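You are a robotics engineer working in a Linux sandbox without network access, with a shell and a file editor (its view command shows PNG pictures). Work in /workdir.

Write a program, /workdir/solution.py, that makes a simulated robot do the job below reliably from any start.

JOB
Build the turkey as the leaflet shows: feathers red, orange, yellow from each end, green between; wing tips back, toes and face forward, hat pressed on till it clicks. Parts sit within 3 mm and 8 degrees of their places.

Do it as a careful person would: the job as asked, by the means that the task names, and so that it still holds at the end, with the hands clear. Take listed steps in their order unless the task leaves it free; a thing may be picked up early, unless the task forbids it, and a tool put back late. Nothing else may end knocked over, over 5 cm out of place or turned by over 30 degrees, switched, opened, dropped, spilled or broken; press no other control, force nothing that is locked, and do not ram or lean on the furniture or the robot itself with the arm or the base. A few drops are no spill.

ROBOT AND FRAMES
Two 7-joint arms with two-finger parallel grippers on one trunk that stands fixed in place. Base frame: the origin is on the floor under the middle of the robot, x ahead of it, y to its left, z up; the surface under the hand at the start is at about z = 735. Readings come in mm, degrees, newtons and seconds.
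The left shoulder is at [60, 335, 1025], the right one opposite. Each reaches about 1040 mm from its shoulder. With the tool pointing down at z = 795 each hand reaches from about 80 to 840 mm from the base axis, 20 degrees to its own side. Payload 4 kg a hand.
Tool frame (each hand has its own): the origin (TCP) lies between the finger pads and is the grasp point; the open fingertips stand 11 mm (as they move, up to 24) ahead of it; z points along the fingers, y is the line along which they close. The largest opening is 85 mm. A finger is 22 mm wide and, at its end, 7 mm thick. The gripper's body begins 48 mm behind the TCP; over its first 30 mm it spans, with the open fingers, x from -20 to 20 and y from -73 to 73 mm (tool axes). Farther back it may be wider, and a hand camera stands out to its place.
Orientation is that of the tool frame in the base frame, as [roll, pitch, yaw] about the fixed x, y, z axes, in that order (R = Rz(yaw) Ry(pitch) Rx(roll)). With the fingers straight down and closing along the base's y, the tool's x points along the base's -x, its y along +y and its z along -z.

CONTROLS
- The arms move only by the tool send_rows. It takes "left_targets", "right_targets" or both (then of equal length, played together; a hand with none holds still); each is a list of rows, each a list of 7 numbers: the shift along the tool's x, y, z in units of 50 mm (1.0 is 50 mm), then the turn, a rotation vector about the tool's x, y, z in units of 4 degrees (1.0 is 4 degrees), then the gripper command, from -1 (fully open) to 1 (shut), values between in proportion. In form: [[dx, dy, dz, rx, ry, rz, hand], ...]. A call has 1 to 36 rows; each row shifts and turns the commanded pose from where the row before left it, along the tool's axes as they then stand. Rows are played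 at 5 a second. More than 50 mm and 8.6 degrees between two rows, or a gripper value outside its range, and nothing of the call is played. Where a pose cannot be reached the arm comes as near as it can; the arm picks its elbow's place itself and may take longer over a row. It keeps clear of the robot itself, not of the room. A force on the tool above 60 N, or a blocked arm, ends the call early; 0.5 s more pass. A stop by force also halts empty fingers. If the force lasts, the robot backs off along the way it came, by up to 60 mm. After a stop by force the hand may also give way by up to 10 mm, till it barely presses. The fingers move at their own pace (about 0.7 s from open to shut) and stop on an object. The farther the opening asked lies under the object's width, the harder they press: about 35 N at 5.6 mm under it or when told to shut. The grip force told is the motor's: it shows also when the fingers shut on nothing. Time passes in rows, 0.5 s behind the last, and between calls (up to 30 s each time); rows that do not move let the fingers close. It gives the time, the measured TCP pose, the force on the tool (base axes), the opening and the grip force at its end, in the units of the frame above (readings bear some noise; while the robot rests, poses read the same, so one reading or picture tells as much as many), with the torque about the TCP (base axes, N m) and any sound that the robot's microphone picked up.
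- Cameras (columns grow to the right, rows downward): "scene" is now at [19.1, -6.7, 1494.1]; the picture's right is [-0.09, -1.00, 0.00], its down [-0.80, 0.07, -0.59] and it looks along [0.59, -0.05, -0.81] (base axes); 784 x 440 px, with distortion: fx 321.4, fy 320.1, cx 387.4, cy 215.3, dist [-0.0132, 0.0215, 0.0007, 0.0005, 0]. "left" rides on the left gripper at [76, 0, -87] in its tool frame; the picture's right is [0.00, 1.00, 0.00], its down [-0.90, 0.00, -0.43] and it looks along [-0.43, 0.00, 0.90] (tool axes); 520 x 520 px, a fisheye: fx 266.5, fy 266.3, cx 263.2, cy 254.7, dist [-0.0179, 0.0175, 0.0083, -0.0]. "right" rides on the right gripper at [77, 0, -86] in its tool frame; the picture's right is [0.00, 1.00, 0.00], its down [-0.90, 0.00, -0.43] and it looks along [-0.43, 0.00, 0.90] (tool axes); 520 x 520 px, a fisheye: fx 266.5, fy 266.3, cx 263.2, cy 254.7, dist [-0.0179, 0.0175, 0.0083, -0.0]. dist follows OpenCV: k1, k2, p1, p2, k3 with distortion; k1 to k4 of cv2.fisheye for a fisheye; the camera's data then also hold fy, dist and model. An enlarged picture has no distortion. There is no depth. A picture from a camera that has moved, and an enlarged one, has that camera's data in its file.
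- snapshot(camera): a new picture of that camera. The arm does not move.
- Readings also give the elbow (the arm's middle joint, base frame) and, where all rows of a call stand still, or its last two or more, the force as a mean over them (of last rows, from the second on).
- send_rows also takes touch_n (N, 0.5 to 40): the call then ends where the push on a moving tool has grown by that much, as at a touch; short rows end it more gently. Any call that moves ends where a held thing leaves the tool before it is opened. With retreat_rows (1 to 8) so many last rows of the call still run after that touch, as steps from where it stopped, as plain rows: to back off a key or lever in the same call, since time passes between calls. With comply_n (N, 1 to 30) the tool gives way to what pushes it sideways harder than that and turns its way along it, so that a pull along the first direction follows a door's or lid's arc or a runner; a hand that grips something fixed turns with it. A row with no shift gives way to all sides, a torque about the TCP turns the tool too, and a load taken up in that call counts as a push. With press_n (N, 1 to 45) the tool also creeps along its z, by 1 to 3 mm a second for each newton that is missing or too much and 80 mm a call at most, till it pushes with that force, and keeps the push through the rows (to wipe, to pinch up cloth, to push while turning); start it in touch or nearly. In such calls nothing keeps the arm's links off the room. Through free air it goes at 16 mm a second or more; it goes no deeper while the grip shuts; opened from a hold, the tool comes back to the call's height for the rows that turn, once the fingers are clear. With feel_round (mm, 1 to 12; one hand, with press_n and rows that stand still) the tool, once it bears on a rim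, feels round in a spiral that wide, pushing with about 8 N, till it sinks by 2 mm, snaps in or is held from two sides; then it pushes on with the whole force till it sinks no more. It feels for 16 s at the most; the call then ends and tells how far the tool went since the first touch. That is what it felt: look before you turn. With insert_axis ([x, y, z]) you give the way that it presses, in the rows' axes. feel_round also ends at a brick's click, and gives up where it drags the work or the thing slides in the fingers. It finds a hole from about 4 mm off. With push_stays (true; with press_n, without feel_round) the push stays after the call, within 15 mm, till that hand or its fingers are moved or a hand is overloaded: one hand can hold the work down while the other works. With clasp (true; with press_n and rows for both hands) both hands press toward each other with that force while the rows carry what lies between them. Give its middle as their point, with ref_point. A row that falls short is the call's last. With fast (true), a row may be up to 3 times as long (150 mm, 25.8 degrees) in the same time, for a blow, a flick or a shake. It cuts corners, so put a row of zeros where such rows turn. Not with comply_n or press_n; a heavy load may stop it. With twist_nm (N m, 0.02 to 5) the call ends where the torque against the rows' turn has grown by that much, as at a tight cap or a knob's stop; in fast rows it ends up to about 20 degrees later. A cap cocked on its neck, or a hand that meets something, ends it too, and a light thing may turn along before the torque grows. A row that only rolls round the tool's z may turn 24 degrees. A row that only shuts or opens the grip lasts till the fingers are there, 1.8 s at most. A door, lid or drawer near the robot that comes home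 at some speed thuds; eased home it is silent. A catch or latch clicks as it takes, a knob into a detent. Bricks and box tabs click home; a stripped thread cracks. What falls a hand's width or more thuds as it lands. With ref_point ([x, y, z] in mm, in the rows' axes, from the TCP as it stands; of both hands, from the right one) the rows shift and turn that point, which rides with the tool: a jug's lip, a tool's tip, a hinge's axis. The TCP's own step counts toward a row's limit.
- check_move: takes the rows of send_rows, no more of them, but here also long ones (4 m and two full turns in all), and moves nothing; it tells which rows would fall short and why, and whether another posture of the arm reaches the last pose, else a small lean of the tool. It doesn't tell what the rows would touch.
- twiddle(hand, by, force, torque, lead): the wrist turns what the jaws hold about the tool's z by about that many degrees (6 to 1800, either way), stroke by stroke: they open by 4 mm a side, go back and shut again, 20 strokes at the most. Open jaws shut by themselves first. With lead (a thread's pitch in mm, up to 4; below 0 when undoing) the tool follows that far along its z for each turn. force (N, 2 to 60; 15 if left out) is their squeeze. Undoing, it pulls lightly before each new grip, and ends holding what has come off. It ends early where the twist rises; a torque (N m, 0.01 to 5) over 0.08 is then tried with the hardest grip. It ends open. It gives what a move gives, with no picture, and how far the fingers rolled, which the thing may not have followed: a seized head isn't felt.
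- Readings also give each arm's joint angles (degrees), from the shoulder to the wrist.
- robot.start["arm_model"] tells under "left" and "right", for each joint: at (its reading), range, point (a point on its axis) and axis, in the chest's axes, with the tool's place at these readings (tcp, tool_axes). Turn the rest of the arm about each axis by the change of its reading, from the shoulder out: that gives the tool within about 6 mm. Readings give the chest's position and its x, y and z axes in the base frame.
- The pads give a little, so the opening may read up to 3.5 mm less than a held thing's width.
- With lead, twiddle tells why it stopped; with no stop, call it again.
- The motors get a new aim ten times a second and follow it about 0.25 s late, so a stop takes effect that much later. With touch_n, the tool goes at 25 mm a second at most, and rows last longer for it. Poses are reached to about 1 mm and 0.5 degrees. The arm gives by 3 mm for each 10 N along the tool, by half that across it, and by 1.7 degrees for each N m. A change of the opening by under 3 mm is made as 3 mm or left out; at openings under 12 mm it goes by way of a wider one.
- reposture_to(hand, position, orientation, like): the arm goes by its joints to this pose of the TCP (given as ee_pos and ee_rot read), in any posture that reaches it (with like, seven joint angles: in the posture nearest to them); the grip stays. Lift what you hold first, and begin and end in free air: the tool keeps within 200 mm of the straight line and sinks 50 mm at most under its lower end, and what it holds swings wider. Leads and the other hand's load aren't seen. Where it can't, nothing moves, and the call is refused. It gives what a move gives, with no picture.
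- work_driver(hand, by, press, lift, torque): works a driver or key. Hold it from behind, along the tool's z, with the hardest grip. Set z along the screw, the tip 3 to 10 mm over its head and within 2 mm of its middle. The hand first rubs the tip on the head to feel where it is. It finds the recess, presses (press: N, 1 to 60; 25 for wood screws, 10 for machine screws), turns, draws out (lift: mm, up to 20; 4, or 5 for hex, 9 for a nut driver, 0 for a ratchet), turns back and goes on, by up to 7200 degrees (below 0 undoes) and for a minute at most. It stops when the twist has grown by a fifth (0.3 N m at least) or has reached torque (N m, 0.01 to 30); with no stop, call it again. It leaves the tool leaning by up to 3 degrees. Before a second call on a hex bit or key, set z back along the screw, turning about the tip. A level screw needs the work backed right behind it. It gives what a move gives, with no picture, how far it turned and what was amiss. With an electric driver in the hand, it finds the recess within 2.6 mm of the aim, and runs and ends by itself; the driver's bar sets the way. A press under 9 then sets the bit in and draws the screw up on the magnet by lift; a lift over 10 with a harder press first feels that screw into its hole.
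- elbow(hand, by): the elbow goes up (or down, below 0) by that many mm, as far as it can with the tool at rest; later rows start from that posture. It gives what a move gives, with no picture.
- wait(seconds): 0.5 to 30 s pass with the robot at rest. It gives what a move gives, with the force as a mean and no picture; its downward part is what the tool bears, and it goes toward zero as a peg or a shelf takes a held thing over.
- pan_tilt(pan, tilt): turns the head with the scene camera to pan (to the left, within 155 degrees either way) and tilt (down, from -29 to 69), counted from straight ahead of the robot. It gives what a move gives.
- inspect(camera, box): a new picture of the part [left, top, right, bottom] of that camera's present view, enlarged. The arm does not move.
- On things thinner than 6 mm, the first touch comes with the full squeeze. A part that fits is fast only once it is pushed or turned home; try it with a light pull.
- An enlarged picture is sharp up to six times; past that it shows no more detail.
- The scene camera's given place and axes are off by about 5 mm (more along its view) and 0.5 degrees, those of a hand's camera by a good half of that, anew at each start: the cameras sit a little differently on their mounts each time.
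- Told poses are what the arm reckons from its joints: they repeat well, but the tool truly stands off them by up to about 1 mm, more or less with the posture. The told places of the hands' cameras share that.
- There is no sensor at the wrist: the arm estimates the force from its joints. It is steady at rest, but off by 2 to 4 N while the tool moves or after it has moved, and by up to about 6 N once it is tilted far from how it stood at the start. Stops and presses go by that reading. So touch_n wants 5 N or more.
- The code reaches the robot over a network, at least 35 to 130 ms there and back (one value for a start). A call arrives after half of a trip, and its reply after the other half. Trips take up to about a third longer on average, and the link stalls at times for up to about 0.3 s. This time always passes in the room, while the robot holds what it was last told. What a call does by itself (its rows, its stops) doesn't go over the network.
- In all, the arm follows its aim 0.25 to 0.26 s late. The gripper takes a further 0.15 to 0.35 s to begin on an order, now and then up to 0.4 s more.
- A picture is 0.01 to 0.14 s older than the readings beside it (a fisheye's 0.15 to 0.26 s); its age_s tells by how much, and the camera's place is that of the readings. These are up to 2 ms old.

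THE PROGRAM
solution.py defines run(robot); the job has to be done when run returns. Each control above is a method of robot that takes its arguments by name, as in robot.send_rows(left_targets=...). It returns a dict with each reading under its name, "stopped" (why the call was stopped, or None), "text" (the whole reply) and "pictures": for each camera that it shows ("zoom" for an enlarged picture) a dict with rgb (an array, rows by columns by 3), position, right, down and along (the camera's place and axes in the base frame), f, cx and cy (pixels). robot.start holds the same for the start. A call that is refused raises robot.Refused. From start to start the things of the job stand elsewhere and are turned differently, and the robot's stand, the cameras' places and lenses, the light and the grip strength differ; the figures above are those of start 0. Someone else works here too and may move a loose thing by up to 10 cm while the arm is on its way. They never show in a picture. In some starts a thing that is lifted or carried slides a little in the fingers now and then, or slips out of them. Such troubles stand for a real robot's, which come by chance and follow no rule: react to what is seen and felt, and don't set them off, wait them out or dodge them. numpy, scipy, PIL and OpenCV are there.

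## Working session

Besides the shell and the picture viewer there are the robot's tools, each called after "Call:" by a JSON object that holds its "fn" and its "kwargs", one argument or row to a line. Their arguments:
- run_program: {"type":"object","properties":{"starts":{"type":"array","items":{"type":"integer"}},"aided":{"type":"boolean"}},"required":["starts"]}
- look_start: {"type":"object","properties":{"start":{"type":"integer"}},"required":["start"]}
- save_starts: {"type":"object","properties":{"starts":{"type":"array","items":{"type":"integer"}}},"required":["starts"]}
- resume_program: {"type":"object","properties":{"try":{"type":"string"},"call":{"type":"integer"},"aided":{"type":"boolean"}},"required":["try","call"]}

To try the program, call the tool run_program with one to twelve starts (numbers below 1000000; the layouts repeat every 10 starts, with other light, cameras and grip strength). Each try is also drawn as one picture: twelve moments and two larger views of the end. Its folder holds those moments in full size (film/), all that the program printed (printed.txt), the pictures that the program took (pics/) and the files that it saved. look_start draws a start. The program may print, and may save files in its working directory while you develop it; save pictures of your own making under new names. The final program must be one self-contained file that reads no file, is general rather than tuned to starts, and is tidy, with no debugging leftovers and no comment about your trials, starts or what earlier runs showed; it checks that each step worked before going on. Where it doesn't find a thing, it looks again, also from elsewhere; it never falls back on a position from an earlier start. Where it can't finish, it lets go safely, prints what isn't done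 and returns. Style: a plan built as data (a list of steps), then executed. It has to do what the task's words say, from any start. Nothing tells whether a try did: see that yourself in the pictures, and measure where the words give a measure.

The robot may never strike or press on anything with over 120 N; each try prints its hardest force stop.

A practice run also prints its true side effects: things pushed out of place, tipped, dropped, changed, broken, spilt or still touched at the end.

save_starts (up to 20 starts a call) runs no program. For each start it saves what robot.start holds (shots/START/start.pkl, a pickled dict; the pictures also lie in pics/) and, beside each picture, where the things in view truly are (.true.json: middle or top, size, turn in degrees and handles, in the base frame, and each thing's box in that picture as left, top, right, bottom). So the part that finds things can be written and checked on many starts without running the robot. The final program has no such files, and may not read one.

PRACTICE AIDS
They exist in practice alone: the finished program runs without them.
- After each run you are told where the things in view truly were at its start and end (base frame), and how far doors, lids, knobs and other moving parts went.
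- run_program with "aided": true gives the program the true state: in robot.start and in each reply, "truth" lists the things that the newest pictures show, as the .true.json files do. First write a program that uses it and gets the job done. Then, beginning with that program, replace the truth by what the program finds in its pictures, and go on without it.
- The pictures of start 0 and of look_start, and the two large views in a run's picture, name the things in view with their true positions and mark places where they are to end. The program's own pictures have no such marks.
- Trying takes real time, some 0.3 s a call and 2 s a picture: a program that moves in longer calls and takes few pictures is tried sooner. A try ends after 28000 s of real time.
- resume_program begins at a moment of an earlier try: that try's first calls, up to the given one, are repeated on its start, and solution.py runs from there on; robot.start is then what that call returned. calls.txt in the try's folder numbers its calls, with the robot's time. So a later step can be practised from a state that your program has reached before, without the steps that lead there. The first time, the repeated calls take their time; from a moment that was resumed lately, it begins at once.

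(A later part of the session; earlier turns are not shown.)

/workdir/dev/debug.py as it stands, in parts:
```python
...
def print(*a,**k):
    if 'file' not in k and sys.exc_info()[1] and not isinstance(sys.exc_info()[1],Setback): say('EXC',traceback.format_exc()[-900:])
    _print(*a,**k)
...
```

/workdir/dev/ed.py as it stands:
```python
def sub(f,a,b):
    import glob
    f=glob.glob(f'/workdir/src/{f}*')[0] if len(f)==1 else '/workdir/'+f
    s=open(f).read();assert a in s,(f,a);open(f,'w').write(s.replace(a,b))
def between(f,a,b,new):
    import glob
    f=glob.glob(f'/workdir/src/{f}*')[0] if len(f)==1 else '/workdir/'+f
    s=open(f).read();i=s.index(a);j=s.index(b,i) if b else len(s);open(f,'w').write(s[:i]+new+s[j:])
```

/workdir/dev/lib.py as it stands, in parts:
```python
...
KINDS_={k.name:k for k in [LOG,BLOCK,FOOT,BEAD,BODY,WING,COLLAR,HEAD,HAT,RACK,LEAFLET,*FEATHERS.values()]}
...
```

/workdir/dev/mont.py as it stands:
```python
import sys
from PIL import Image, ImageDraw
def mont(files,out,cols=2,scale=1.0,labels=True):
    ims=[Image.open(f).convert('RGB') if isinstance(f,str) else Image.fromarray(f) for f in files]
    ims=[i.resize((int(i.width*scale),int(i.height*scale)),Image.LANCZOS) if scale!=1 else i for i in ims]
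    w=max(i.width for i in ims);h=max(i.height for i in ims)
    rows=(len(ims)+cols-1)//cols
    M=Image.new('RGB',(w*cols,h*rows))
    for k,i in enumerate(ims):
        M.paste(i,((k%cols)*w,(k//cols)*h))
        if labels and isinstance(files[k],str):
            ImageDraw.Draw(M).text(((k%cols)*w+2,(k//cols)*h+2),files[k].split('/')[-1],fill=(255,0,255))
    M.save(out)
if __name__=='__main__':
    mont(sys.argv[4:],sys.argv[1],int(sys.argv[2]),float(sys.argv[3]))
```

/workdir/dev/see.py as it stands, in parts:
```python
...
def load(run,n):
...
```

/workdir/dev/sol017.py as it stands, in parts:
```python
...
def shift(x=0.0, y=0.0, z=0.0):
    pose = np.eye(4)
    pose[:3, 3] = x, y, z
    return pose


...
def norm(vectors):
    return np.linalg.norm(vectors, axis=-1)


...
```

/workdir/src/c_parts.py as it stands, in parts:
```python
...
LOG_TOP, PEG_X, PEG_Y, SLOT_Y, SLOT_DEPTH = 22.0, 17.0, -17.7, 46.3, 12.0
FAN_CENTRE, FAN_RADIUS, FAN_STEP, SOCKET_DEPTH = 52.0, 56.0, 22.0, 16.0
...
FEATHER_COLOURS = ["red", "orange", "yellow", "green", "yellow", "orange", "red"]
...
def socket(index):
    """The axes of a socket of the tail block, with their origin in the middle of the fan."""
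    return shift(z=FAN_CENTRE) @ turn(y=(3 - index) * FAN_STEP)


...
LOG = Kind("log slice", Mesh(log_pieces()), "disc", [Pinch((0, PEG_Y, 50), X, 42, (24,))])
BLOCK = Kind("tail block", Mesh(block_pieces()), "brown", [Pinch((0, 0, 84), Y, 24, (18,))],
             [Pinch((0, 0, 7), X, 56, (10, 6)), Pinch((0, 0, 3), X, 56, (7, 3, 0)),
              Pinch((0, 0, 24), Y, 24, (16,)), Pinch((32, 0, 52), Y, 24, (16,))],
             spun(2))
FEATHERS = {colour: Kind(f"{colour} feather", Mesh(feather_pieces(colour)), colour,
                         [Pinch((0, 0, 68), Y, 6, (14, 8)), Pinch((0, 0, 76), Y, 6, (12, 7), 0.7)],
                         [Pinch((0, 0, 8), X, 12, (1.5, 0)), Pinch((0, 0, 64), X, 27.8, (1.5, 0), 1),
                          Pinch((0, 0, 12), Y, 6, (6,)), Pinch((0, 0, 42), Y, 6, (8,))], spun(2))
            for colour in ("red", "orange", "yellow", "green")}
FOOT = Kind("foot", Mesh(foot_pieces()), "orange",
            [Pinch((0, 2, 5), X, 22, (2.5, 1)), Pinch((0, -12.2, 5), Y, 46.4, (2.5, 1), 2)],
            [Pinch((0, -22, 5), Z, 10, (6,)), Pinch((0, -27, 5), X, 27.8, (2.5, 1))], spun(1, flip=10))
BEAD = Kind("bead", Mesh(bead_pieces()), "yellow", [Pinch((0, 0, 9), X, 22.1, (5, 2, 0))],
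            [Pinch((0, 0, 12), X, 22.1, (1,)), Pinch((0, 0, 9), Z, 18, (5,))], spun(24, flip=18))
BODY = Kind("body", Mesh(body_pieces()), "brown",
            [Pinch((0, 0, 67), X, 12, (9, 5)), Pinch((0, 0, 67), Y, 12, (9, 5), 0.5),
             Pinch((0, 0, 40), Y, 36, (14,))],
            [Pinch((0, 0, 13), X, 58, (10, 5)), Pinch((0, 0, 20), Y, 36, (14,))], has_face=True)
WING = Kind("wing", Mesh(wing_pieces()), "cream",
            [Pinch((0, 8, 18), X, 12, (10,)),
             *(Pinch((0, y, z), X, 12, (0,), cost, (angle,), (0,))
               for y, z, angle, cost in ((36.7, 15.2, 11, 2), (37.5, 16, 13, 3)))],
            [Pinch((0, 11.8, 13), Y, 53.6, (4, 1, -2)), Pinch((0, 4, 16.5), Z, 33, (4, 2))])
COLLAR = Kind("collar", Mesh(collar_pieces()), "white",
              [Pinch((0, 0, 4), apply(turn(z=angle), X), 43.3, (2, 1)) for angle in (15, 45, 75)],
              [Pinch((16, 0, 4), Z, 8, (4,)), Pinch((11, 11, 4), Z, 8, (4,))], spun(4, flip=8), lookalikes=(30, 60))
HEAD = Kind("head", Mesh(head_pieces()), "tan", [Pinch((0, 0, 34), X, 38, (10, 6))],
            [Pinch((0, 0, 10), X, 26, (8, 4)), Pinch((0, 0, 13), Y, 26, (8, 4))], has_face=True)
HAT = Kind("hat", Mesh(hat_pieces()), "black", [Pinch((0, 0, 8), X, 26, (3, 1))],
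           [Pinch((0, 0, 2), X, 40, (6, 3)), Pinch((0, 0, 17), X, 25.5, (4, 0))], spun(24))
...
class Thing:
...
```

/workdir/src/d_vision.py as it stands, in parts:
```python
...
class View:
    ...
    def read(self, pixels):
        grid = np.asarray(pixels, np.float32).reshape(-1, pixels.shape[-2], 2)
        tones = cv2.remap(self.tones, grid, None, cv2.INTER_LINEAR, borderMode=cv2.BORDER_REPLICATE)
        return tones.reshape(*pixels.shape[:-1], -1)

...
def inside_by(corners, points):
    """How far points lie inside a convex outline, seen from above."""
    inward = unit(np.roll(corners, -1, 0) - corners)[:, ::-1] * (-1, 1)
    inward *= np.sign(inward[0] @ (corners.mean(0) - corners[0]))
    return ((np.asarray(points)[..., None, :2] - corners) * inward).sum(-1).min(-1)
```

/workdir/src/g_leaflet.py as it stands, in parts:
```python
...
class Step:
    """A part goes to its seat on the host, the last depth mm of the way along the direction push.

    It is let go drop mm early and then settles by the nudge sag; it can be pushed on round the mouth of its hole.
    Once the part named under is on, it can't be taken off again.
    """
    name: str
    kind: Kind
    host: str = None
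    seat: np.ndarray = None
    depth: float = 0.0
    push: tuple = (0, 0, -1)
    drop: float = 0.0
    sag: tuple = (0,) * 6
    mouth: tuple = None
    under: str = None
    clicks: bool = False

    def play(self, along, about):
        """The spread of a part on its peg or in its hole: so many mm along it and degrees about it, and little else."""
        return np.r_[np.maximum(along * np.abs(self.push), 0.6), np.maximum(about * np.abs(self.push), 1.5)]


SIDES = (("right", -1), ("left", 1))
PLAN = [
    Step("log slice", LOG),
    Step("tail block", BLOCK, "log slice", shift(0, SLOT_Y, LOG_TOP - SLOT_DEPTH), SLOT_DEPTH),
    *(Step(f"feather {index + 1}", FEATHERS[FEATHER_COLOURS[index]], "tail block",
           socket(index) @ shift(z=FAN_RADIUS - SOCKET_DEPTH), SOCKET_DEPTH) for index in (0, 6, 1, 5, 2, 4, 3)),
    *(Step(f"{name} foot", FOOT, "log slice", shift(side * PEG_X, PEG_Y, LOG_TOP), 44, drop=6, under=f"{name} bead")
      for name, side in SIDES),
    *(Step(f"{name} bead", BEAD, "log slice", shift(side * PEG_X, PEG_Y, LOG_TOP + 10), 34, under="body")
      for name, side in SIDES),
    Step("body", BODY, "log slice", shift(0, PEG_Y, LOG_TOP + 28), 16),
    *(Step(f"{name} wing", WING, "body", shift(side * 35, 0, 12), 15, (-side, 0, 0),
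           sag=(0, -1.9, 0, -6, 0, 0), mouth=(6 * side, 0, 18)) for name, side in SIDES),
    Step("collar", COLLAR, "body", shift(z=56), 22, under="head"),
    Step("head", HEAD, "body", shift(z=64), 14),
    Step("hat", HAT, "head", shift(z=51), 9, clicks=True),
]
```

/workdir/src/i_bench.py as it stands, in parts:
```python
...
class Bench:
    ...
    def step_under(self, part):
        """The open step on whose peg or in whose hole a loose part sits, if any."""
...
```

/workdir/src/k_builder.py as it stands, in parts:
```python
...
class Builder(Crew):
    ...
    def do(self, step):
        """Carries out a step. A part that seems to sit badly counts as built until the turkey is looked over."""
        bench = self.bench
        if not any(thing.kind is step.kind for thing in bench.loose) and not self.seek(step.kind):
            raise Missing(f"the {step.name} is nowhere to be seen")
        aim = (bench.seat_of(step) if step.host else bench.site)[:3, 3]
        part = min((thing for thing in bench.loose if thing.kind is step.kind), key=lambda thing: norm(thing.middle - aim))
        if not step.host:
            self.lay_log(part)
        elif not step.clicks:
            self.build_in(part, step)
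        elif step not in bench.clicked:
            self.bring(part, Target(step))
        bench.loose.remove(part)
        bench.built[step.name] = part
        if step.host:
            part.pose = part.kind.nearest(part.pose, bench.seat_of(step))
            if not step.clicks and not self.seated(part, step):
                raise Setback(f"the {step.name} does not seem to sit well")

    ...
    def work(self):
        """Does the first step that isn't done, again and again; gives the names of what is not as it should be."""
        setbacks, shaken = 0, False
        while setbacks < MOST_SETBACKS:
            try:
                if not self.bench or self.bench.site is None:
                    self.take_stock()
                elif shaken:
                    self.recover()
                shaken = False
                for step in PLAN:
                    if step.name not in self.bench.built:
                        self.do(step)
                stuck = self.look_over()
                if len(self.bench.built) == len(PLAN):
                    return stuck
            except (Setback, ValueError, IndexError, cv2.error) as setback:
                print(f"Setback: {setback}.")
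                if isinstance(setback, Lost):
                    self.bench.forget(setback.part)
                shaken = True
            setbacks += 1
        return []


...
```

```bash
cd /workdir && python dev/see.py 024_start10 "28" 2 1.0 && cat dev/lib.py dev/t_drop.py && cat src/c_parts.py | sed -n 1,218p
```

```text
import sys,pickle,glob,time,json
sys.path.insert(0,'/workdir/dev')
for f in sorted(glob.glob('/workdir/src/*.py')): exec(compile(open(f).read(),f,'exec'))
from mont import mont
np.set_printoptions(suppress=True,precision=2,linewidth=170)
def camT(p):
    T=shift(*p['position']);U,_,V=np.linalg.svd(np.stack([p['right'],p['down'],p['along']],1));T[:3,:3]=U@V;return T
def mkview(p,corr=None):
    return View(tone_of(p['rgb']),camT(p)@(np.eye(4) if corr is None else nudge(corr)),p['f'],np.array([p['cx'],p['cy']]))
def rgb_of(view):
    return np.clip(np.exp(view.tones@np.linalg.inv(TONE_AXES).T)-20,0,255).astype(np.uint8)
def overlay(view,things,scene,k=1,labels=None):
    im=cv2.resize(rgb_of(view),None,fx=k,fy=k)
    for j,t in enumerate(things):
        e=edges_of(t,view,scene,500)
        if not len(e.points): continue
        pl,su=edge_peaks(e,replace(view,tones=cv2.GaussianBlur(view.tones,(0,0),.8)),4)
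        ok=(su*(abs(pl)<max(1.2,0.4*view.scale_at(t.middle)))).max(1)
        for p,o in zip(e.pixels,ok): cv2.circle(im,tuple(np.round((p+.5)*k-.5).astype(int).tolist()),1,(0,0,255) if o>0.3 else (255,0,255),-1)
        if labels: cv2.putText(im,labels[j],tuple((view.project(t.middle)*k+[12,-12]).astype(int).tolist()),0,0.45,(255,0,0),1)
    return im
KINDS_={k.name:k for k in [LOG,BLOCK,FOOT,BEAD,BODY,WING,COLLAR,HEAD,HAT,RACK,LEAFLET,*FEATHERS.values()]}
def state(run,call,t='s'):
    class U(pickle.Unpickler):
        def persistent_load(s,p): return {'k':lambda:KINDS_[p[1]],'s':lambda:PLAN[p[1]],'z':lambda:np.zeros(p[1],np.float32),'r':lambda:None,'c':lambda:globals()[p[1]]}[p[0]]()
    return U(open(glob.glob(f'/workdir/runs/{run}*')[0]+f'/{t}{call}.pkl','rb')).load()
def sh(p): return f'({p[0,3]:.0f},{p[1,3]:.0f},{p[2,3]:.0f} h{heading(p):.0f}'+(f' t{tilt(p):.0f})' if tilt(p)>1 else ')')
def tl(p):
    az,ln=azimuth_and_lean(p);return f'({p[0,3]:.0f},{p[1,3]:.0f},{p[2,3]:.0f} az{az:.0f} ln{norm(ln):.0f})'
STEP={s.name:s for s in PLAN}
# random drops in the layouts: does planning get the part to its seat?  python dev/t_drop.py seed count [step names]
exec(open('/workdir/dev/lib.py').read())
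class R: pass
r=R();r.start=pickle.load(open('/workdir/shots/0/start.pkl','rb'))
B=Builder(r)
def case(seed,names=None):
    rng=np.random.default_rng(seed);n=rng.integers(10)
    b=B.bench=Bench.__new__(Bench);b.mat=pickle.load(open(f'dev/mat{n}.pkl','rb'));b.rack=[];b.loose=[];b.built={};b.clicked=set()
    for k,p in pickle.load(open(f'dev/lay{n}.pkl','rb')):
        t=Thing(KINDS_[k],p)
        if k=='leaflet': b.leaflet=t
        elif k=='rack':
            fe=[Thing(FEATHERS[c],p@shift(x,y,RACK_FLOOR)) for c,(x,y) in zip(rng.permutation(FEATHER_COLOURS),RACK_SLOTS)];b.rack=[t]+fe;b.loose+=fe
        else: b.loose.append(t)
    b.choose_site()
    for t in b.in_the_way(b.site): t.pose=placed(t.pose,np.r_[b.free_spot(t,B.arms[1:]),t.pose[2,3]])
    goal=STEP[rng.choice(names)] if names else PLAN[rng.integers(1,len(PLAN))]
    for st in PLAN:
        part=[t for t in b.loose if t.kind is st.kind][0]
        if part in b.rack: b.rack.remove(part)
        if st is goal: break
        part.pose=b.seat_of(st) if st.host else b.site;b.loose.remove(part);b.built[st.name]=part
    rests=st.kind.rests;w=np.array([f for _,f in rests])**1.0;p0=part.middle;others=b.without(part)
    for _ in range(200):
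        s=rng.choice([0,0,rng.uniform(),1]);spot=(1-s)*p0+s*b.seat_of(st)[:3,3]+rng.normal(0,45,3)
        floor=TABLE+LOG_TOP*(norm(spot[:2]-b.site[:2,3])<70)
        part.pose=standing(st.kind,rests[rng.choice(len(rests),p=w/w.sum())][0],rng.uniform(0,360),spot,floor)
        C=clouds(others);C=C[C[:,2]>floor+1]
        if cKDTree(C).query(part.cloud)[0].min()>3.5 and b.on_mat(spot) and all(norm((t.cloud-part.middle)[:,:2]).min()>6 for t in b.rack[:1]): break
    o=f'{seed} L{n} {st.name} {sh(part.pose)} ';t0=time.time();T=Target(st)
    for k in range(7):
        try:
            leg=B.next_leg(part,T)
            if not leg: part.pose=shift(*B.best_drag(part)[2])@part.pose;part.pose=shift(z=TABLE-part.cloud[:,2].min())@part.pose;o+='drag ';continue
        except Setback as e: o+='FAIL '+str(e)[-25:];break
        leg,g=leg;o+=f"{''.join(x.arm.side[0] for x in g[::2])}{cost_of(g):.0f}/w{g[0].width:.0f}"+('' if leg is T else f'>t{tilt(leg.pose):.0f} ')
        if leg is T: break
        part.pose=leg.pose
    else: o+='LOOP'
    print(o,f'{time.time()-t0:.0f}s',flush=True)
if sys.argv[0].endswith('t_drop.py'):
    for seed in range(int(sys.argv[1]),int(sys.argv[1])+int(sys.argv[2])): case(seed,sys.argv[3:])
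# ----------------------------------------------------------------------------- the kit
# Each part stands on z = 0 and faces -y, as it does in the finished turkey.

LOG_TOP, PEG_X, PEG_Y, SLOT_Y, SLOT_DEPTH = 22.0, 17.0, -17.7, 46.3, 12.0
FAN_CENTRE, FAN_RADIUS, FAN_STEP, SOCKET_DEPTH = 52.0, 56.0, 22.0, 16.0
RACK_TOP, RACK_FLOOR = 21.0, 5.0
RACK_SLOTS = [(-44, -28), (0, -28), (44, -28), (-66, 28), (-22, 28), (22, 28), (66, 28)]
FEATHER_COLOURS = ["red", "orange", "yellow", "green", "yellow", "orange", "red"]
LEAFLET_SIZE, LEAFLET_LEAN = (422.0, 301.0), 30.0


def socket(index):
    """The axes of a socket of the tail block, with their origin in the middle of the fan."""
    return shift(z=FAN_CENTRE) @ turn(y=(3 - index) * FAN_STEP)


def log_pieces():
    peg = lathe([(4, LOG_TOP), (4, 64.8), (2.8, 66)], "wood", 16)
    return [prism(circle(84, n=36), 0, LOG_TOP, "bark"), patch(circle(80.4, n=60), LOG_TOP, "disc"),
            patch(rectangle(56.8, 24.8, y=SLOT_Y), LOG_TOP + 0.02, "hole"),
            moved(peg, shift(-PEG_X, PEG_Y)), moved(peg, shift(PEG_X, PEG_Y))]


def block_pieces():
    arc = [(FAN_RADIUS * math.sin(a), FAN_CENTRE + FAN_RADIUS * math.cos(a))
           for a in np.radians(np.linspace(88, 0, 17))]
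    mouth = patch(rectangle(12.5, 6.5), FAN_RADIUS, "hole")
    return [slab(mirrored([(27, 0), (28, 1), (28, 14), (50, 33.5)] + arc), 24, "brown"),
            *(moved(mouth, socket(index)) for index in range(7))]


def feather_pieces(colour):
    half = [(5.2, 0), (6, 1), (6, 20), (10.5, 38.5), (13, 54), (13.9, 66), (12.4, 77), (8, 88), (0, 96)]
    return [slab(mirrored(half), 6, colour)]


def rack_pieces():
    return [prism(rectangle(175, 91), 0, RACK_TOP, "wood")]


def full_rack_pieces():
    feather, = feather_pieces("orange")
    return rack_pieces() + [moved(feather, shift(x, y, RACK_FLOOR)) for x, y in RACK_SLOTS]


def foot_pieces():
    half = [(0, -35.4), (0.8, -35), (5, -25.1), (13.2, -30.3), (13.9, -29.5), (11, -8), (11, 5), (6, 11)]
    return [prism(mirrored(half), 0, 10, "orange"), patch(circle(4.6), 10, "rust"),
            moved(patch(circle(4.6), 0, "rust"), turn(180))]


def bead_pieces():
    profile = [(8.55, 0), (10, 2), (11.05, 5), (11.05, 13), (10, 16), (8.55, 18)]
    return [lathe(profile, "yellow"), patch(circle(4.6), 18, "ochre"),
            moved(patch(circle(4.6), 0, "ochre"), turn(180))]


def body_pieces():
    side_peg = square_peg(8, 8, 29, 44, 1.2, "wood")
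    belly = [(18.2 * x, 26.6 + 20.4 * z) for x, z in circle(1, n=32)]
    return [slab(mirrored([(25.5, 0), (29, 7), (29, 41.5), (24.9, 50.2), (16.8, 56)]), 36, "brown"),
            square_peg(12, 12, 56, 78, 1.2, "wood"), painted(belly, 18.1, "cream"),
            *(moved(side_peg, shift(z=30) @ turn(y=angle)) for angle in (-90, 90))]


def wing_pieces():
    outline = [(-8, 0), (24, 0), (38, 8.7), (38.6, 10), (30.5, 13), (34.9, 19), (35, 20.1), (24, 22),
               (25.6, 26.8), (25.7, 28.1), (4, 33), (-9, 31), (-15, 23), (-15, 10)]
    hole = painted(rectangle(8.9, 8.9, y=18), 6, "shade")
    return [moved(piece, turn(z=90)) for piece in (slab(outline, 12, "cream"), hole, moved(hole, turn(z=180)))]


def collar_pieces():
    scallop = [(16 + 6.2 * math.cos(a), 6.2 * math.sin(a)) for a in np.radians([-57, -28.5, 0, 28.5])]
    outline = np.concatenate([apply(turn(z=30 * k), level(scallop, 0))[:, :2] for k in range(12)])
    return [prism(outline, 0, 8, "white"), patch(rectangle(13, 13), 8, "shade"),
            moved(patch(rectangle(13, 13), 0, "shade"), turn(180))]


def head_pieces():
    half = [(13, 0), (13, 21.1), (16, 24.7), (18.6, 30), (19, 36.4), (18, 41.4), (15.1, 46.9), (10.3, 51)]
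    beak = loft([level(circle(5, y=31, n=4), 13), level(circle(1, y=31, n=4), 23.7)], "yellow")
    eyes = [painted(circle(radius, x, 40.25, 16), depth, colour) for x in (-7.5, 7.5)
            for radius, depth, colour in ((4.77, 13.5, "white"), (2.4, 13.8, "black"))]
    return [slab(mirrored(half), 26, "tan"), lathe([(3, 51), (3, 58.8), (1.8, 60)], "wood", 16),
            moved(beak, turn(90)), *eyes]


def hat_pieces():
    return [lathe([(20, 0), (20, 3.5)], "black"), lathe([(13, 3.5), (13, 10)], "orange"),
            lathe([(12.95, 10), (11.5, 28)], "black")]


def leaflet_pieces():
    width, height = LEAFLET_SIZE
    return [moved(box((-width / 2, 0, 0), (width / 2, 2, height), "white"), turn(-LEAFLET_LEAN))]


def spun(count, flip=None):
    """The poses that leave a shape as it was: turns about z, and each of them turned over."""
    turns = [turn(z=360 * k / count) for k in range(count)]
    return turns + ([pose @ shift(z=flip) @ turn(y=180) for pose in turns] if flip else [])


@dataclass
class Pinch:
    """A line through two opposite faces of a part, and how far the fingertips may reach past it, best first."""
    centre: tuple
    axis: tuple
    width: float
    bites: tuple
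    cost: float = 0.0
    angles: tuple = tuple(range(0, 360, 5))
    offsets: tuple = (0, -7, 7)


@dataclass(eq=False)
class Kind:
    """A sort of thing. Its pinches serve to build it in, its spares only to get it up when it lies otherwise.

    Twins are the turns that leave it as it was; lookalikes are turns about z that leave only its outline as it was.
    """
    name: str
    mesh: Mesh
    colour: str
    pinches: list = field(default_factory=list)
    spares: list = field(default_factory=list)
    twins: list = field(default_factory=lambda: spun(1))
    has_face: bool = False
    lookalikes: tuple = ()

    def cloud(self):
        return self.mesh.surface(min(2.0 + self.mesh.radius / 40, 8.0))

    def rests(self):
        """The ways in which it can lie on a table, each with the tilt that would topple it; upright first."""
        centre, found, rests = self.cloud.mean(0), [], []
        for plane in np.unique(ConvexHull(self.mesh.vertices).equations.round(4), axis=0):
            pose = np.eye(4)
            pose[:3, :3] = Rotation.align_vectors([-UP], [plane[:3]])[0].as_matrix()
            foot = apply(pose, self.mesh.vertices[self.mesh.vertices @ plane[:3] + plane[3] > -0.1] - centre)
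            margin = cv2.pointPolygonTest(cv2.convexHull(foot[:, :2].astype(np.float32)), (0, 0), True)
            found.append((pose, math.degrees(math.atan2(margin, -foot[0, 2]))))
        for pose, firmness in sorted(found, key=lambda rest: (tilt(rest[0]) > 1, -rest[1])):
            if firmness > 0 and all((other @ twin)[2] @ pose[2] < 0.95 for other, _ in rests for twin in self.twins):
                rests.append((pose, firmness))
        return rests

    def nearest(self, pose, like):
        """Of the poses that look the same as this one, the one that is turned most like another."""
        poses = pose @ np.array(self.twins)
        return poses[(poses[:, :3, :3] * like[:3, :3]).sum((1, 2)).argmax()]


X, Y, Z = np.eye(3)
LOG = Kind("log slice", Mesh(log_pieces()), "disc", [Pinch((0, PEG_Y, 50), X, 42, (24,))])
BLOCK = Kind("tail block", Mesh(block_pieces()), "brown", [Pinch((0, 0, 84), Y, 24, (18,))],
             [Pinch((0, 0, 7), X, 56, (10, 6)), Pinch((0, 0, 3), X, 56, (7, 3, 0)),
              Pinch((0, 0, 24), Y, 24, (16,)), Pinch((32, 0, 52), Y, 24, (16,))],
             spun(2))
FEATHERS = {colour: Kind(f"{colour} feather", Mesh(feather_pieces(colour)), colour,
                         [Pinch((0, 0, 68), Y, 6, (14, 8)), Pinch((0, 0, 76), Y, 6, (12, 7), 0.7)],
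                         [Pinch((0, 0, 8), X, 12, (1.5, 0)), Pinch((0, 0, 64), X, 27.8, (1.5, 0), 1),
                          Pinch((0, 0, 12), Y, 6, (6,)), Pinch((0, 0, 42), Y, 6, (8,))], spun(2))
            for colour in ("red", "orange", "yellow", "green")}
FOOT = Kind("foot", Mesh(foot_pieces()), "orange",
            [Pinch((0, 2, 5), X, 22, (2.5, 1)), Pinch((0, -12.2, 5), Y, 46.4, (2.5, 1), 2)],
            [Pinch((0, -22, 5), Z, 10, (6,)), Pinch((0, -27, 5), X, 27.8, (2.5, 1))], spun(1, flip=10))
BEAD = Kind("bead", Mesh(bead_pieces()), "yellow", [Pinch((0, 0, 9), X, 22.1, (5, 2, 0))],
            [Pinch((0, 0, 12), X, 22.1, (1,)), Pinch((0, 0, 9), Z, 18, (5,))], spun(24, flip=18))
BODY = Kind("body", Mesh(body_pieces()), "brown",
            [Pinch((0, 0, 67), X, 12, (9, 5)), Pinch((0, 0, 67), Y, 12, (9, 5), 0.5),
             Pinch((0, 0, 40), Y, 36, (14,))],
            [Pinch((0, 0, 13), X, 58, (10, 5)), Pinch((0, 0, 20), Y, 36, (14,))], has_face=True)
WING = Kind("wing", Mesh(wing_pieces()), "cream",
            [Pinch((0, 8, 18), X, 12, (10,)),
             *(Pinch((0, y, z), X, 12, (0,), cost, (angle,), (0,))
               for y, z, angle, cost in ((36.7, 15.2, 11, 2), (37.5, 16, 13, 3)))],
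            [Pinch((0, 11.8, 13), Y, 53.6, (4, 1, -2)), Pinch((0, 4, 16.5), Z, 33, (4, 2))])
COLLAR = Kind("collar", Mesh(collar_pieces()), "white",
              [Pinch((0, 0, 4), apply(turn(z=angle), X), 43.3, (2, 1)) for angle in (15, 45, 75)],
              [Pinch((16, 0, 4), Z, 8, (4,)), Pinch((11, 11, 4), Z, 8, (4,))], spun(4, flip=8), lookalikes=(30, 60))
HEAD = Kind("head", Mesh(head_pieces()), "tan", [Pinch((0, 0, 34), X, 38, (10, 6))],
            [Pinch((0, 0, 10), X, 26, (8, 4)), Pinch((0, 0, 13), Y, 26, (8, 4))], has_face=True)
HAT = Kind("hat", Mesh(hat_pieces()), "black", [Pinch((0, 0, 8), X, 26, (3, 1))],
           [Pinch((0, 0, 2), X, 40, (6, 3)), Pinch((0, 0, 17), X, 25.5, (4, 0))], spun(24))
RACK = Kind("rack", Mesh(rack_pieces()), "wood")
FULL_RACK = Kind("rack", Mesh(full_rack_pieces()), "wood")
LEAFLET = Kind("leaflet", Mesh(leaflet_pieces()), "white")


@dataclass(eq=False)
class Thing:
    kind: Kind
    pose: np.ndarray

    @property
    def middle(self):
        return apply(self.pose, self.kind.mesh.middle)

    @property
    def cloud(self):
        return apply(self.pose, self.kind.cloud)

    @property
    def upright(self):
        return min(tilt(self.pose @ twin) for twin in self.kind.twins) < 3


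def joined(things):
    """The things as one, with the pose of the first."""
    first = things[0]
    pieces = [moved(piece, inverse(first.pose) @ thing.pose) for thing in things for piece in thing.kind.mesh.pieces]
    return Thing(Kind(first.kind.name, Mesh(pieces), first.kind.colour), first.pose)
```

View /workdir/dev/m.png

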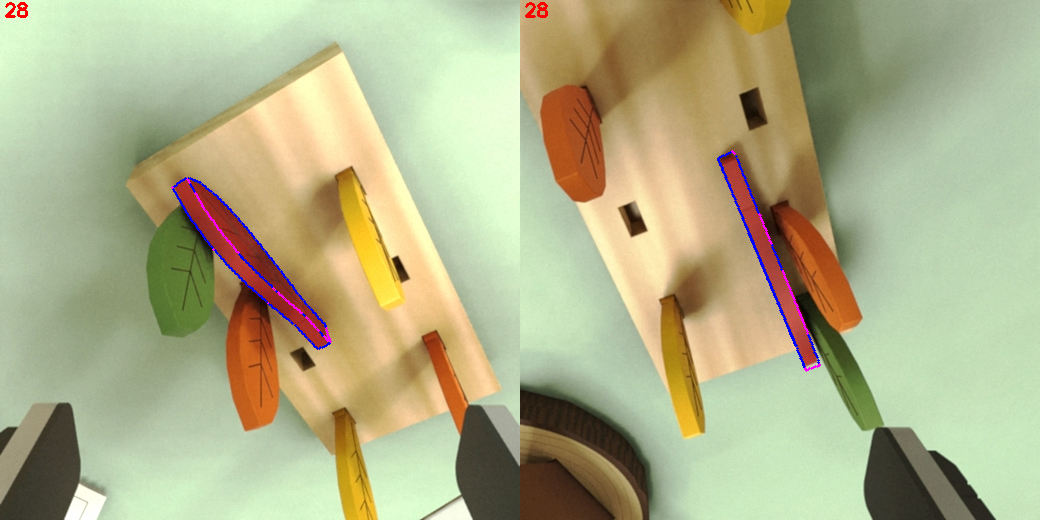

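```bash
cd /workdir && grep -n "^def \|^class " src/d_vision.py && sed -n '/^def mat_outline/,$p' src/d_vision.py | head -120 && sed -n '/def panorama/,/def calibrate/p' src/h_eyes.py
```

```text
9:class View:
61:def trace(eye, rays, scene):
74:def cast(view, pixels, scene):
79:class Edges:
88:def edges_of(thing, view, scene, most=260):
113:def edge_peaks(edges, view, reach):
132:class Play:
139:def levers(frame, points, gradients):
145:def fit(views, plays, scene, reaches=(8.0, 3.0, 1.2)):
189:def evidence(thing, views, scene, slack=0.6):
203:def support(thing, views, scene, slack=0.6):
209:def steady(views):
213:def refit(thing, views, scene, frame, spread):
229:def likeness(tones, expected):
235:def bareness(tones):
241:def colouring(thing, whole, scene):
256:def standing(kind, rest, yaw, middle, table):
263:def proposals(kind, whole, poses, scene, reach):
287:def gap(kind, pose, other):
293:def recognise(kind, views, poses, scene, reach, tries=4, may_lean=False):
317:def faces_away(thing, views, scene):
333:def tell_apart(thing, views, scene):
345:def sightings(kind, view, scene, table, allowed, most, on_things=False):
371:def mat_outline(view, table):
381:def inside_by(corners, points):
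def mat_outline(view, table):
    """The corners of the green mat that lies in front of the robot."""
    ahead = np.array([(x, y, table) for x in range(350, 700, 10) for y in range(-400, 150, 10)], float)
    mat = np.median(view.read(view.project(ahead)), 0)
    mask = (bareness(cv2.GaussianBlur(view.tones, (0, 0), 1.5) - mat) > 0.3).astype(np.uint8)
    mask = cv2.morphologyEx(mask, cv2.MORPH_OPEN, np.ones((7, 7), np.uint8))
    border = max(cv2.findContours(mask, cv2.RETR_EXTERNAL, cv2.CHAIN_APPROX_NONE)[0], key=cv2.contourArea)
    return cv2.boxPoints(cv2.minAreaRect(view.at_height(border[:, 0], table)[:, :2].astype(np.float32)))


def inside_by(corners, points):
    """How far points lie inside a convex outline, seen from above."""
    inward = unit(np.roll(corners, -1, 0) - corners)[:, ::-1] * (-1, 1)
    inward *= np.sign(inward[0] @ (corners.mean(0) - corners[0]))
    return ((np.asarray(points)[..., None, :2] - corners) * inward).sum(-1).min(-1)


    def panorama(self, points, f=1100.0):
        """One sharp view of all the points, joined from four enlargements."""
        low, high = self.frame(points).reshape(2, 2)
        starts = [low + 0.46 * (high - low) * corner for corner in itertools.product((0, 1), repeat=2)]
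        tiles = [self.enlarge(np.r_[start, start + 0.54 * (high - low)]) for start in starts]
        centre = f * np.max([tile.centre / tile.f for tile in tiles], 0)
        size = centre + f * np.max([(tile.tones.shape[1::-1] - tile.centre) / tile.f for tile in tiles], 0)
        sums = np.zeros((int(size[1]), int(size[0]), 4), np.float32)
        for tile in tiles:
            feathering = np.outer(*(np.minimum(np.arange(n), np.arange(n)[::-1]).clip(0, 40) for n in tile.tones.shape[:2]))
            layer = cv2.warpAffine(np.dstack([tile.tones, feathering.astype(np.float32)]),
                                   np.c_[np.eye(2) * f / tile.f, centre - tile.centre * f / tile.f], sums.shape[1::-1])
            both = (layer[..., 3] > 0) & (sums[..., 3] > 0)
            if both.any():
                layer[..., :3] += np.median(sums[both, :3] / sums[both, 3:] - layer[both, :3], 0)
            sums += np.dstack([layer[..., :3] * layer[..., 3:], layer[..., 3]])
        tones = np.where(sums[..., 3:] > 0, sums[..., :3] / np.maximum(sums[..., 3:], 1e-6), 4).astype(np.float32)
        return View(tones, tiles[0].pose, f, centre, self.spread)

    def calibrate(self):
```

```bash
cd /workdir && cat > dev/t_dbg.py <<'EOF'
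exec(open('/workdir/dev/lib.py').read())
for n in range(10):
    mat=pickle.load(open(f'dev/mat{n}.pkl','rb'));L=pickle.load(open(f'dev/lay{n}.pkl','rb'))
    print(n,np.round(mat).astype(int).tolist(),' '.join(f'{k[:4]}:{inside_by(mat,Thing(KINDS_[k],p).cloud).min():.0f}' for k,p in L if k in('rack','tail block','turkey body','body','head','hat','leaflet')))
EOF
python dev/t_dbg.py; python dev/see.py 024_start13 "9" 1 0.8 raw; python -c "
from PIL import Image; print(Image.open('/workdir/dev/m.png').size)"
```

```text
0 [[206, -689], [1009, -690], [1010, 283], [207, 284]] leaf:56 rack:79 tail:54 body:209 head:181 hat:162
1 [[203, 442], [213, -545], [1038, -537], [1028, 450]] leaf:84 rack:84 tail:30 body:230 head:219 hat:131
2 [[251, -538], [1074, -539], [1076, 582], [253, 583]] leaf:87 rack:209 tail:296 body:338 head:97 hat:285
3 [[199, 464], [205, -532], [1029, -527], [1023, 469]] leaf:105 rack:102 tail:57 body:140 head:334 hat:313
4 [[202, -601], [1017, -605], [1022, 379], [206, 382]] leaf:86 rack:95 tail:46 body:151 head:143 hat:164
5 [[304, 276], [306, -651], [1128, -649], [1126, 278]] leaf:99 rack:48 tail:49 body:179 head:207 hat:126
6 [[196, 429], [209, -581], [1018, -571], [1006, 439]] leaf:71 rack:129 tail:79 body:110 head:113 hat:338
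7 [[245, -593], [1048, -600], [1057, 377], [253, 384]] leaf:69 rack:94 tail:49 body:303 head:248 hat:70
8 [[303, 326], [307, -650], [1117, -647], [1113, 329]] leaf:71 rack:74 tail:91 body:155 head:340 hat:198
9 [[200, 435], [201, -542], [1015, -541], [1013, 436]] leaf:68 rack:39 tail:77 body:276 head:328 hat:219
(1454, 842)
```

View /workdir/dev/m.png

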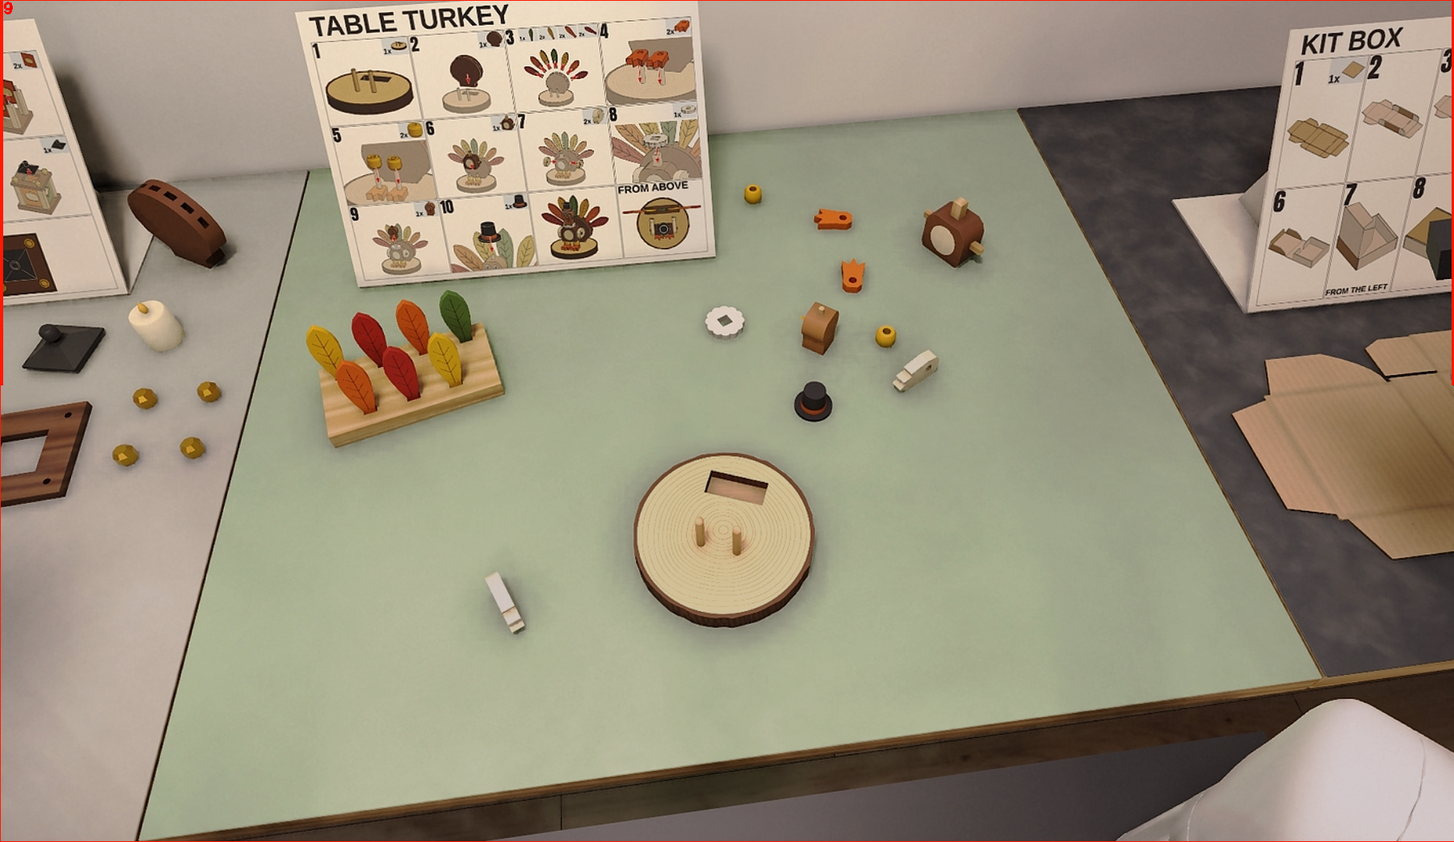

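```bash
cd /workdir && sed -n '229,369p' src/d_vision.py
```

```text
def likeness(tones, expected):
    """How well tones, taken relative to the mat's, suit the expected ones."""
    tolerance = np.array([0.3, 0.05, 0.05]) + np.array([0.15, 0.2, 0.2]) * abs(expected)
    return np.exp(-0.5 * (((tones - expected) / tolerance) ** 2).sum(-1))


def bareness(tones):
    """How much tones, taken relative to the mat's, look like the mat in light or shade."""
    return np.exp(-0.5 * ((tones[..., 0] / 0.45) ** 2 + (np.maximum(tones[..., 1], 0) / 0.035) ** 2
                          + (tones[..., 2] / 0.12) ** 2))


def colouring(thing, whole, scene):
    """How well the picture's colours suit the thing's faces."""
    view = whole.around(thing.middle, thing.kind.mesh.radius, 30 / thing.kind.mesh.radius)
    pixels = view.grid(2).reshape(-1, 2)
    _, owner, tones = cast(view, pixels, scene)
    own = (owner == scene.index(thing)) & ~np.isnan(tones[:, 0])
    if own.sum() < 8 or own.all():
        return 0.0
    misfit = view.read(pixels) - tones
    light = np.nanmedian(misfit[owner < 0] if (owner < 0).sum() > 20 else misfit, 0)
    seen, expected = tones[own] + misfit[own] - light - MAT, tones[own] - MAT
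    in_glare = expected * (1, 0.7, 0.7) + (0.25, 0, 0)
    return np.maximum(likeness(seen, expected), 0.7 * likeness(seen, in_glare)).mean()


def standing(kind, rest, yaw, middle, table):
    """The pose of a part that lies on the table that way up, with its middle over that point."""
    pose = turn(z=yaw) @ rest
    corners = apply(pose, kind.mesh.vertices)
    return placed(pose, np.r_[middle[:2] - apply(pose, kind.mesh.middle)[:2], table - corners[:, 2].min()])


def proposals(kind, whole, poses, scene, reach):
    """Slides the model over the picture from each of the poses; gives the best poses first."""
    middle = apply(poses[0], kind.mesh.middle)
    view = whole.around(middle, kind.mesh.radius + reach, max(26 / kind.mesh.radius, 0.3))
    slopes = np.stack(np.gradient(cv2.GaussianBlur(view.tones * HUE_WEIGHT, (0, 0), 1.0), axis=(1, 0)), -2)
    slopes = slopes.reshape(*slopes.shape[:2], 6)
    span = math.ceil(reach * view.scale_at(middle))
    slopes = np.pad(slopes / (norm(slopes)[..., None] + 0.04), ((span, span), (span, span), (0, 0)))
    windows = np.lib.stride_tricks.sliding_window_view(slopes.astype(np.float32), (2 * span + 1,) * 2, (0, 1))
    results = []
    for pose in poses:
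        thing = Thing(kind, pose)
        edges = edges_of(thing, view, scene + [thing], 120)
        sure = edges.contrast / np.maximum(norm(edges.contrast), 0.25)[:, None] * edges.weights[:, None]
        wanted = (edges.normals[:, :, None] * sure[:, None]).reshape(-1, 6)
        columns, rows = np.round(edges.pixels).astype(int).T
        scores = np.tensordot(wanted.astype(np.float32), windows[rows, columns], 2)
        offset = np.array(np.unravel_index(scores.argmax(), scores.shape))[::-1] - span
        spot = view.at_height(view.project(thing.middle) + offset, thing.middle[2])
        results.append((scores.max() / (norm(wanted).sum() + 0.3 * kind.mesh.radius),
                        shift(*(spot - thing.middle)) @ pose))
    return [pose for _, pose in sorted(results, key=lambda result: -result[0])]


def gap(kind, pose, other):
    """The distance and the angle between two poses of a part, not counting its symmetries."""
    step = difference(pose, kind.nearest(other, pose))
    return norm(step[:3]), norm(step[3:])


def recognise(kind, views, poses, scene, reach, tries=4, may_lean=False):
    """The best match for a part near the given poses, and its rating between 0 and 1."""
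    def rated(thing):
        things = scene + [thing]
        colours = np.mean([colouring(thing, view, things) for view in views])
        return support(thing, views, things, 0.8) * colours ** 0.5, thing

    starts, results, views = [], [], steady(views)
    for pose in proposals(kind, views[0], poses, scene, reach):
        if len(starts) < tries and all(max(gap(kind, pose, other)) > 25 for other in starts):
            starts.append(pose)
    reaches = min(kind.mesh.radius / 5, 12.0), 3.0, 1.5
    for pose in starts:
        thing = Thing(kind, pose)
        fit(views, [Play([thing], shift(*thing.middle), (5, 5, 0.1, 0.1, 0.1, 10))], scene + [thing], reaches)
        tell_apart(thing, views, scene + [thing])
        results.append(rated(thing))
        if may_lean:
            thing = Thing(kind, thing.pose)
            fit(views, [Play([thing], shift(*thing.middle), (6, 6, 6, 12, 12, 12))], scene + [thing], (10, 6, 3, 1.5))
            results.append((rated(thing)[0] - 0.06, thing))
    return max(results, key=lambda result: result[0])


def faces_away(thing, views, scene):
    """Whether the pale marks of a thing's face show where its back should be, or not where they should."""
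    turned = [Thing(item.kind, item.pose @ turn(z=180)) if item is thing else item for item in scene]
    votes = 0.0
    for whole in views:
        view = whole.around(thing.middle, thing.kind.mesh.radius, 1.5)
        pixels = view.grid().reshape(-1, 2)
        (_, owner, tones), (_, other_owner, other_tones) = (cast(view, pixels, things) for things in (scene, turned))
        own = (owner == scene.index(thing)) & (owner == other_owner)
        misfit, change = (view.tones.reshape(-1, 3) - tones)[own, 1], (other_tones - tones)[own, 1]
        if (abs(change) < 0.02).any():
            misfit -= np.median(misfit[abs(change) < 0.02])
            votes += change @ (misfit - 0.5 * change - 0.15 * abs(change))
    return votes > 0.2


def tell_apart(thing, views, scene):
    """Of the poses in which a thing has the same outline, gives it the one that its face or its hole shows."""
    if thing.kind.has_face and faces_away(thing, views, scene):
        thing.pose = thing.pose @ turn(z=180)
    if thing.kind.lookalikes:
        first, results = thing.pose, [(support(thing, views, scene) + 0.02, thing.pose)]
        for angle in thing.kind.lookalikes:
            thing.pose = first @ turn(z=angle)
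            results.append((support(thing, views, scene), thing.pose))
        thing.pose = max(results, key=lambda result: result[0])[1]


def sightings(kind, view, scene, table, allowed, most, on_things=False):
    """Spots where the picture has a blot of the part's colour that no known thing explains, best first."""
    middle = view.at_height(np.array(view.tones.shape[1::-1]) / 2, table)
    small = view.around(middle, 1e4, 7 / min(kind.mesh.radius, 30))
    radius, pixels = kind.mesh.radius * small.scale_at(middle), small.grid()
    depth, _, expected = (column.reshape(*pixels.shape[:2], -1) for column in cast(small, pixels.reshape(-1, 2), scene))
    ground = np.where(np.isfinite(depth), small.eye + small.rays(pixels) * np.minimum(depth, 1e4),
                      small.at_height(pixels, table))
    clear = cv2.dilate(np.isfinite(depth).astype(np.uint8), None) == 0
    open_ground = clear & allowed(ground)
    if not open_ground.any():
        return []
    mat = overall = np.median(small.tones[open_ground], 0)
    for _ in range(2):
        bare = (bareness(small.tones - mat) * open_ground)[..., None]
        sums = cv2.GaussianBlur(np.dstack([small.tones * bare, bare]), (0, 0), 14)
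        mat = (sums[..., :3] + 0.01 * overall) / (sums[..., 3:] + 0.01)
    strange = (1 - bareness(small.tones - mat)) * allowed(ground)
    explained = cv2.dilate(np.nan_to_num(likeness(small.tones - mat, expected - MAT), nan=1.0), None)
    strange *= np.where(clear, 1.0, on_things * (1 - explained) ** 3 * (ground[..., 2] < table + 150))
    colour = strange * likeness(small.tones - mat, tone_of(COLOURS[kind.colour]) - MAT - (0.1, 0, 0))
    heat = cv2.GaussianBlur(colour, (0, 0), 0.4 * radius) - cv2.GaussianBlur(colour, (0, 0), radius)
    peaks = (heat == cv2.dilate(heat, np.ones((int(radius) | 1,) * 2))) & (heat > 0.01)
    return ground[peaks][np.argsort(-heat[peaks])[:most]]
```

```bash
cd /workdir && cat dev/ed.py && cat > /tmp/e.py <<'EOF'
from ed import *
sub('g','''    Once the part named under is on, it can't be taken off again.
    """
    name: str''','''    Once the part named under is on, it can't be taken off again. Steps of one picture of the leaflet go in any order.
    """
    picture: int
    name: str''')
between('g','PLAN = [',']\n\n','''PLAN = [
    Step(1, "log slice", LOG),
    Step(2, "tail block", BLOCK, "log slice", shift(0, SLOT_Y, LOG_TOP - SLOT_DEPTH), SLOT_DEPTH),
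    *(Step(3, f"feather {index + 1}", FEATHERS[FEATHER_COLOURS[index]], "tail block",
           socket(index) @ shift(z=FAN_RADIUS - SOCKET_DEPTH), SOCKET_DEPTH) for index in (0, 6, 1, 5, 2, 4, 3)),
    *(Step(4, f"{name} foot", FOOT, "log slice", shift(side * PEG_X, PEG_Y, LOG_TOP), 44, drop=6, under=f"{name} bead")
      for name, side in SIDES),
    *(Step(5, f"{name} bead", BEAD, "log slice", shift(side * PEG_X, PEG_Y, LOG_TOP + 10), 34, under="body")
      for name, side in SIDES),
    Step(6, "body", BODY, "log slice", shift(0, PEG_Y, LOG_TOP + 28), 16),
    *(Step(7, f"{name} wing", WING, "body", shift(side * 35, 0, 12), 15, (-side, 0, 0),
           sag=(0, -1.9, 0, -6, 0, 0), mouth=(6 * side, 0, 18)) for name, side in SIDES),
    Step(8, "collar", COLLAR, "body", shift(z=56), 22, under="head"),
    Step(9, "head", HEAD, "body", shift(z=64), 14),
    Step(10, "hat", HAT, "head", shift(z=51), 9, clicks=True),
''')
sub('k','''        """Does the first step that isn't done, again and again; gives the names of what is not as it should be."""
        setbacks, shaken = 0, False''','''        """Goes through the plan; gives the names of what is not as it should be.

        A step that meets with a setback is taken up again after the others of its picture, which may make room for it.
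        """
        setbacks, shaken, attempts = 0, False, dict.fromkeys(PLAN, 0)''')
sub('k','''                for step in PLAN:
                    if step.name not in self.bench.built:
                        self.do(step)
''','''                for step in sorted(PLAN, key=lambda step: (step.picture, attempts[step])):
                    if step.name not in self.bench.built:
                        attempts[step] += 1
                        self.do(step)
''')
sub('k','''        part = min((thing for thing in bench.loose if thing.kind is step.kind), key=lambda thing: norm(thing.middle - aim))
''','''        part = min((thing for thing in bench.loose if thing.kind is step.kind),
                   key=lambda thing: (bench.step_under(thing) is not step, not thing.upright, norm(thing.middle - aim)))
''')
EOF
PYTHONPATH=dev python /tmp/e.py; sed -n '/^PLAN/,$p' src/g_leaflet.py | tail -5; grep -n "Step(" dev/*.py | head
```

```text
def sub(f,a,b):
    import glob
    f=glob.glob(f'/workdir/src/{f}*')[0] if len(f)==1 else '/workdir/'+f
    s=open(f).read();assert a in s,(f,a);open(f,'w').write(s.replace(a,b))
def between(f,a,b,new):
    import glob
    f=glob.glob(f'/workdir/src/{f}*')[0] if len(f)==1 else '/workdir/'+f
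    s=open(f).read();i=s.index(a);j=s.index(b,i) if b else len(s);open(f,'w').write(s[:i]+new+s[j:])
    Step(9, "head", HEAD, "body", shift(z=64), 14),
    Step(10, "hat", HAT, "head", shift(z=51), 9, clicks=True),
]


dev/sol017.py:1282:    Step("log slice", LOG),
dev/sol017.py:1283:    Step("tail block", BLOCK, "log slice", shift(0, SLOT_Y, LOG_TOP - SLOT_DEPTH), SLOT_DEPTH),
dev/sol017.py:1284:    *(Step(f"feather {index + 1}", FEATHERS[FEATHER_COLOURS[index]], "tail block",
dev/sol017.py:1286:    *(Step(f"{name} foot", FOOT, "log slice", shift(side * PEG_X, PEG_Y, LOG_TOP), 44, drop=6, under=f"{name} bead")
dev/sol017.py:1288:    *(Step(f"{name} bead", BEAD, "log slice", shift(side * PEG_X, PEG_Y, LOG_TOP + 10), 34, under="body")
dev/sol017.py:1290:    Step("body", BODY, "log slice", shift(0, PEG_Y, LOG_TOP + 28), 16),
dev/sol017.py:1291:    *(Step(f"{name} wing", WING, "body", shift(side * 35, 0, 12), 15, (-side, 0, 0),
dev/sol017.py:1293:    Step("collar", COLLAR, "body", shift(z=56), 22, under="head"),
dev/sol017.py:1294:    Step("head", HEAD, "body", shift(z=64), 14),
dev/sol017.py:1295:    Step("hat", HAT, "head", shift(z=51), 9, clicks=True),
```

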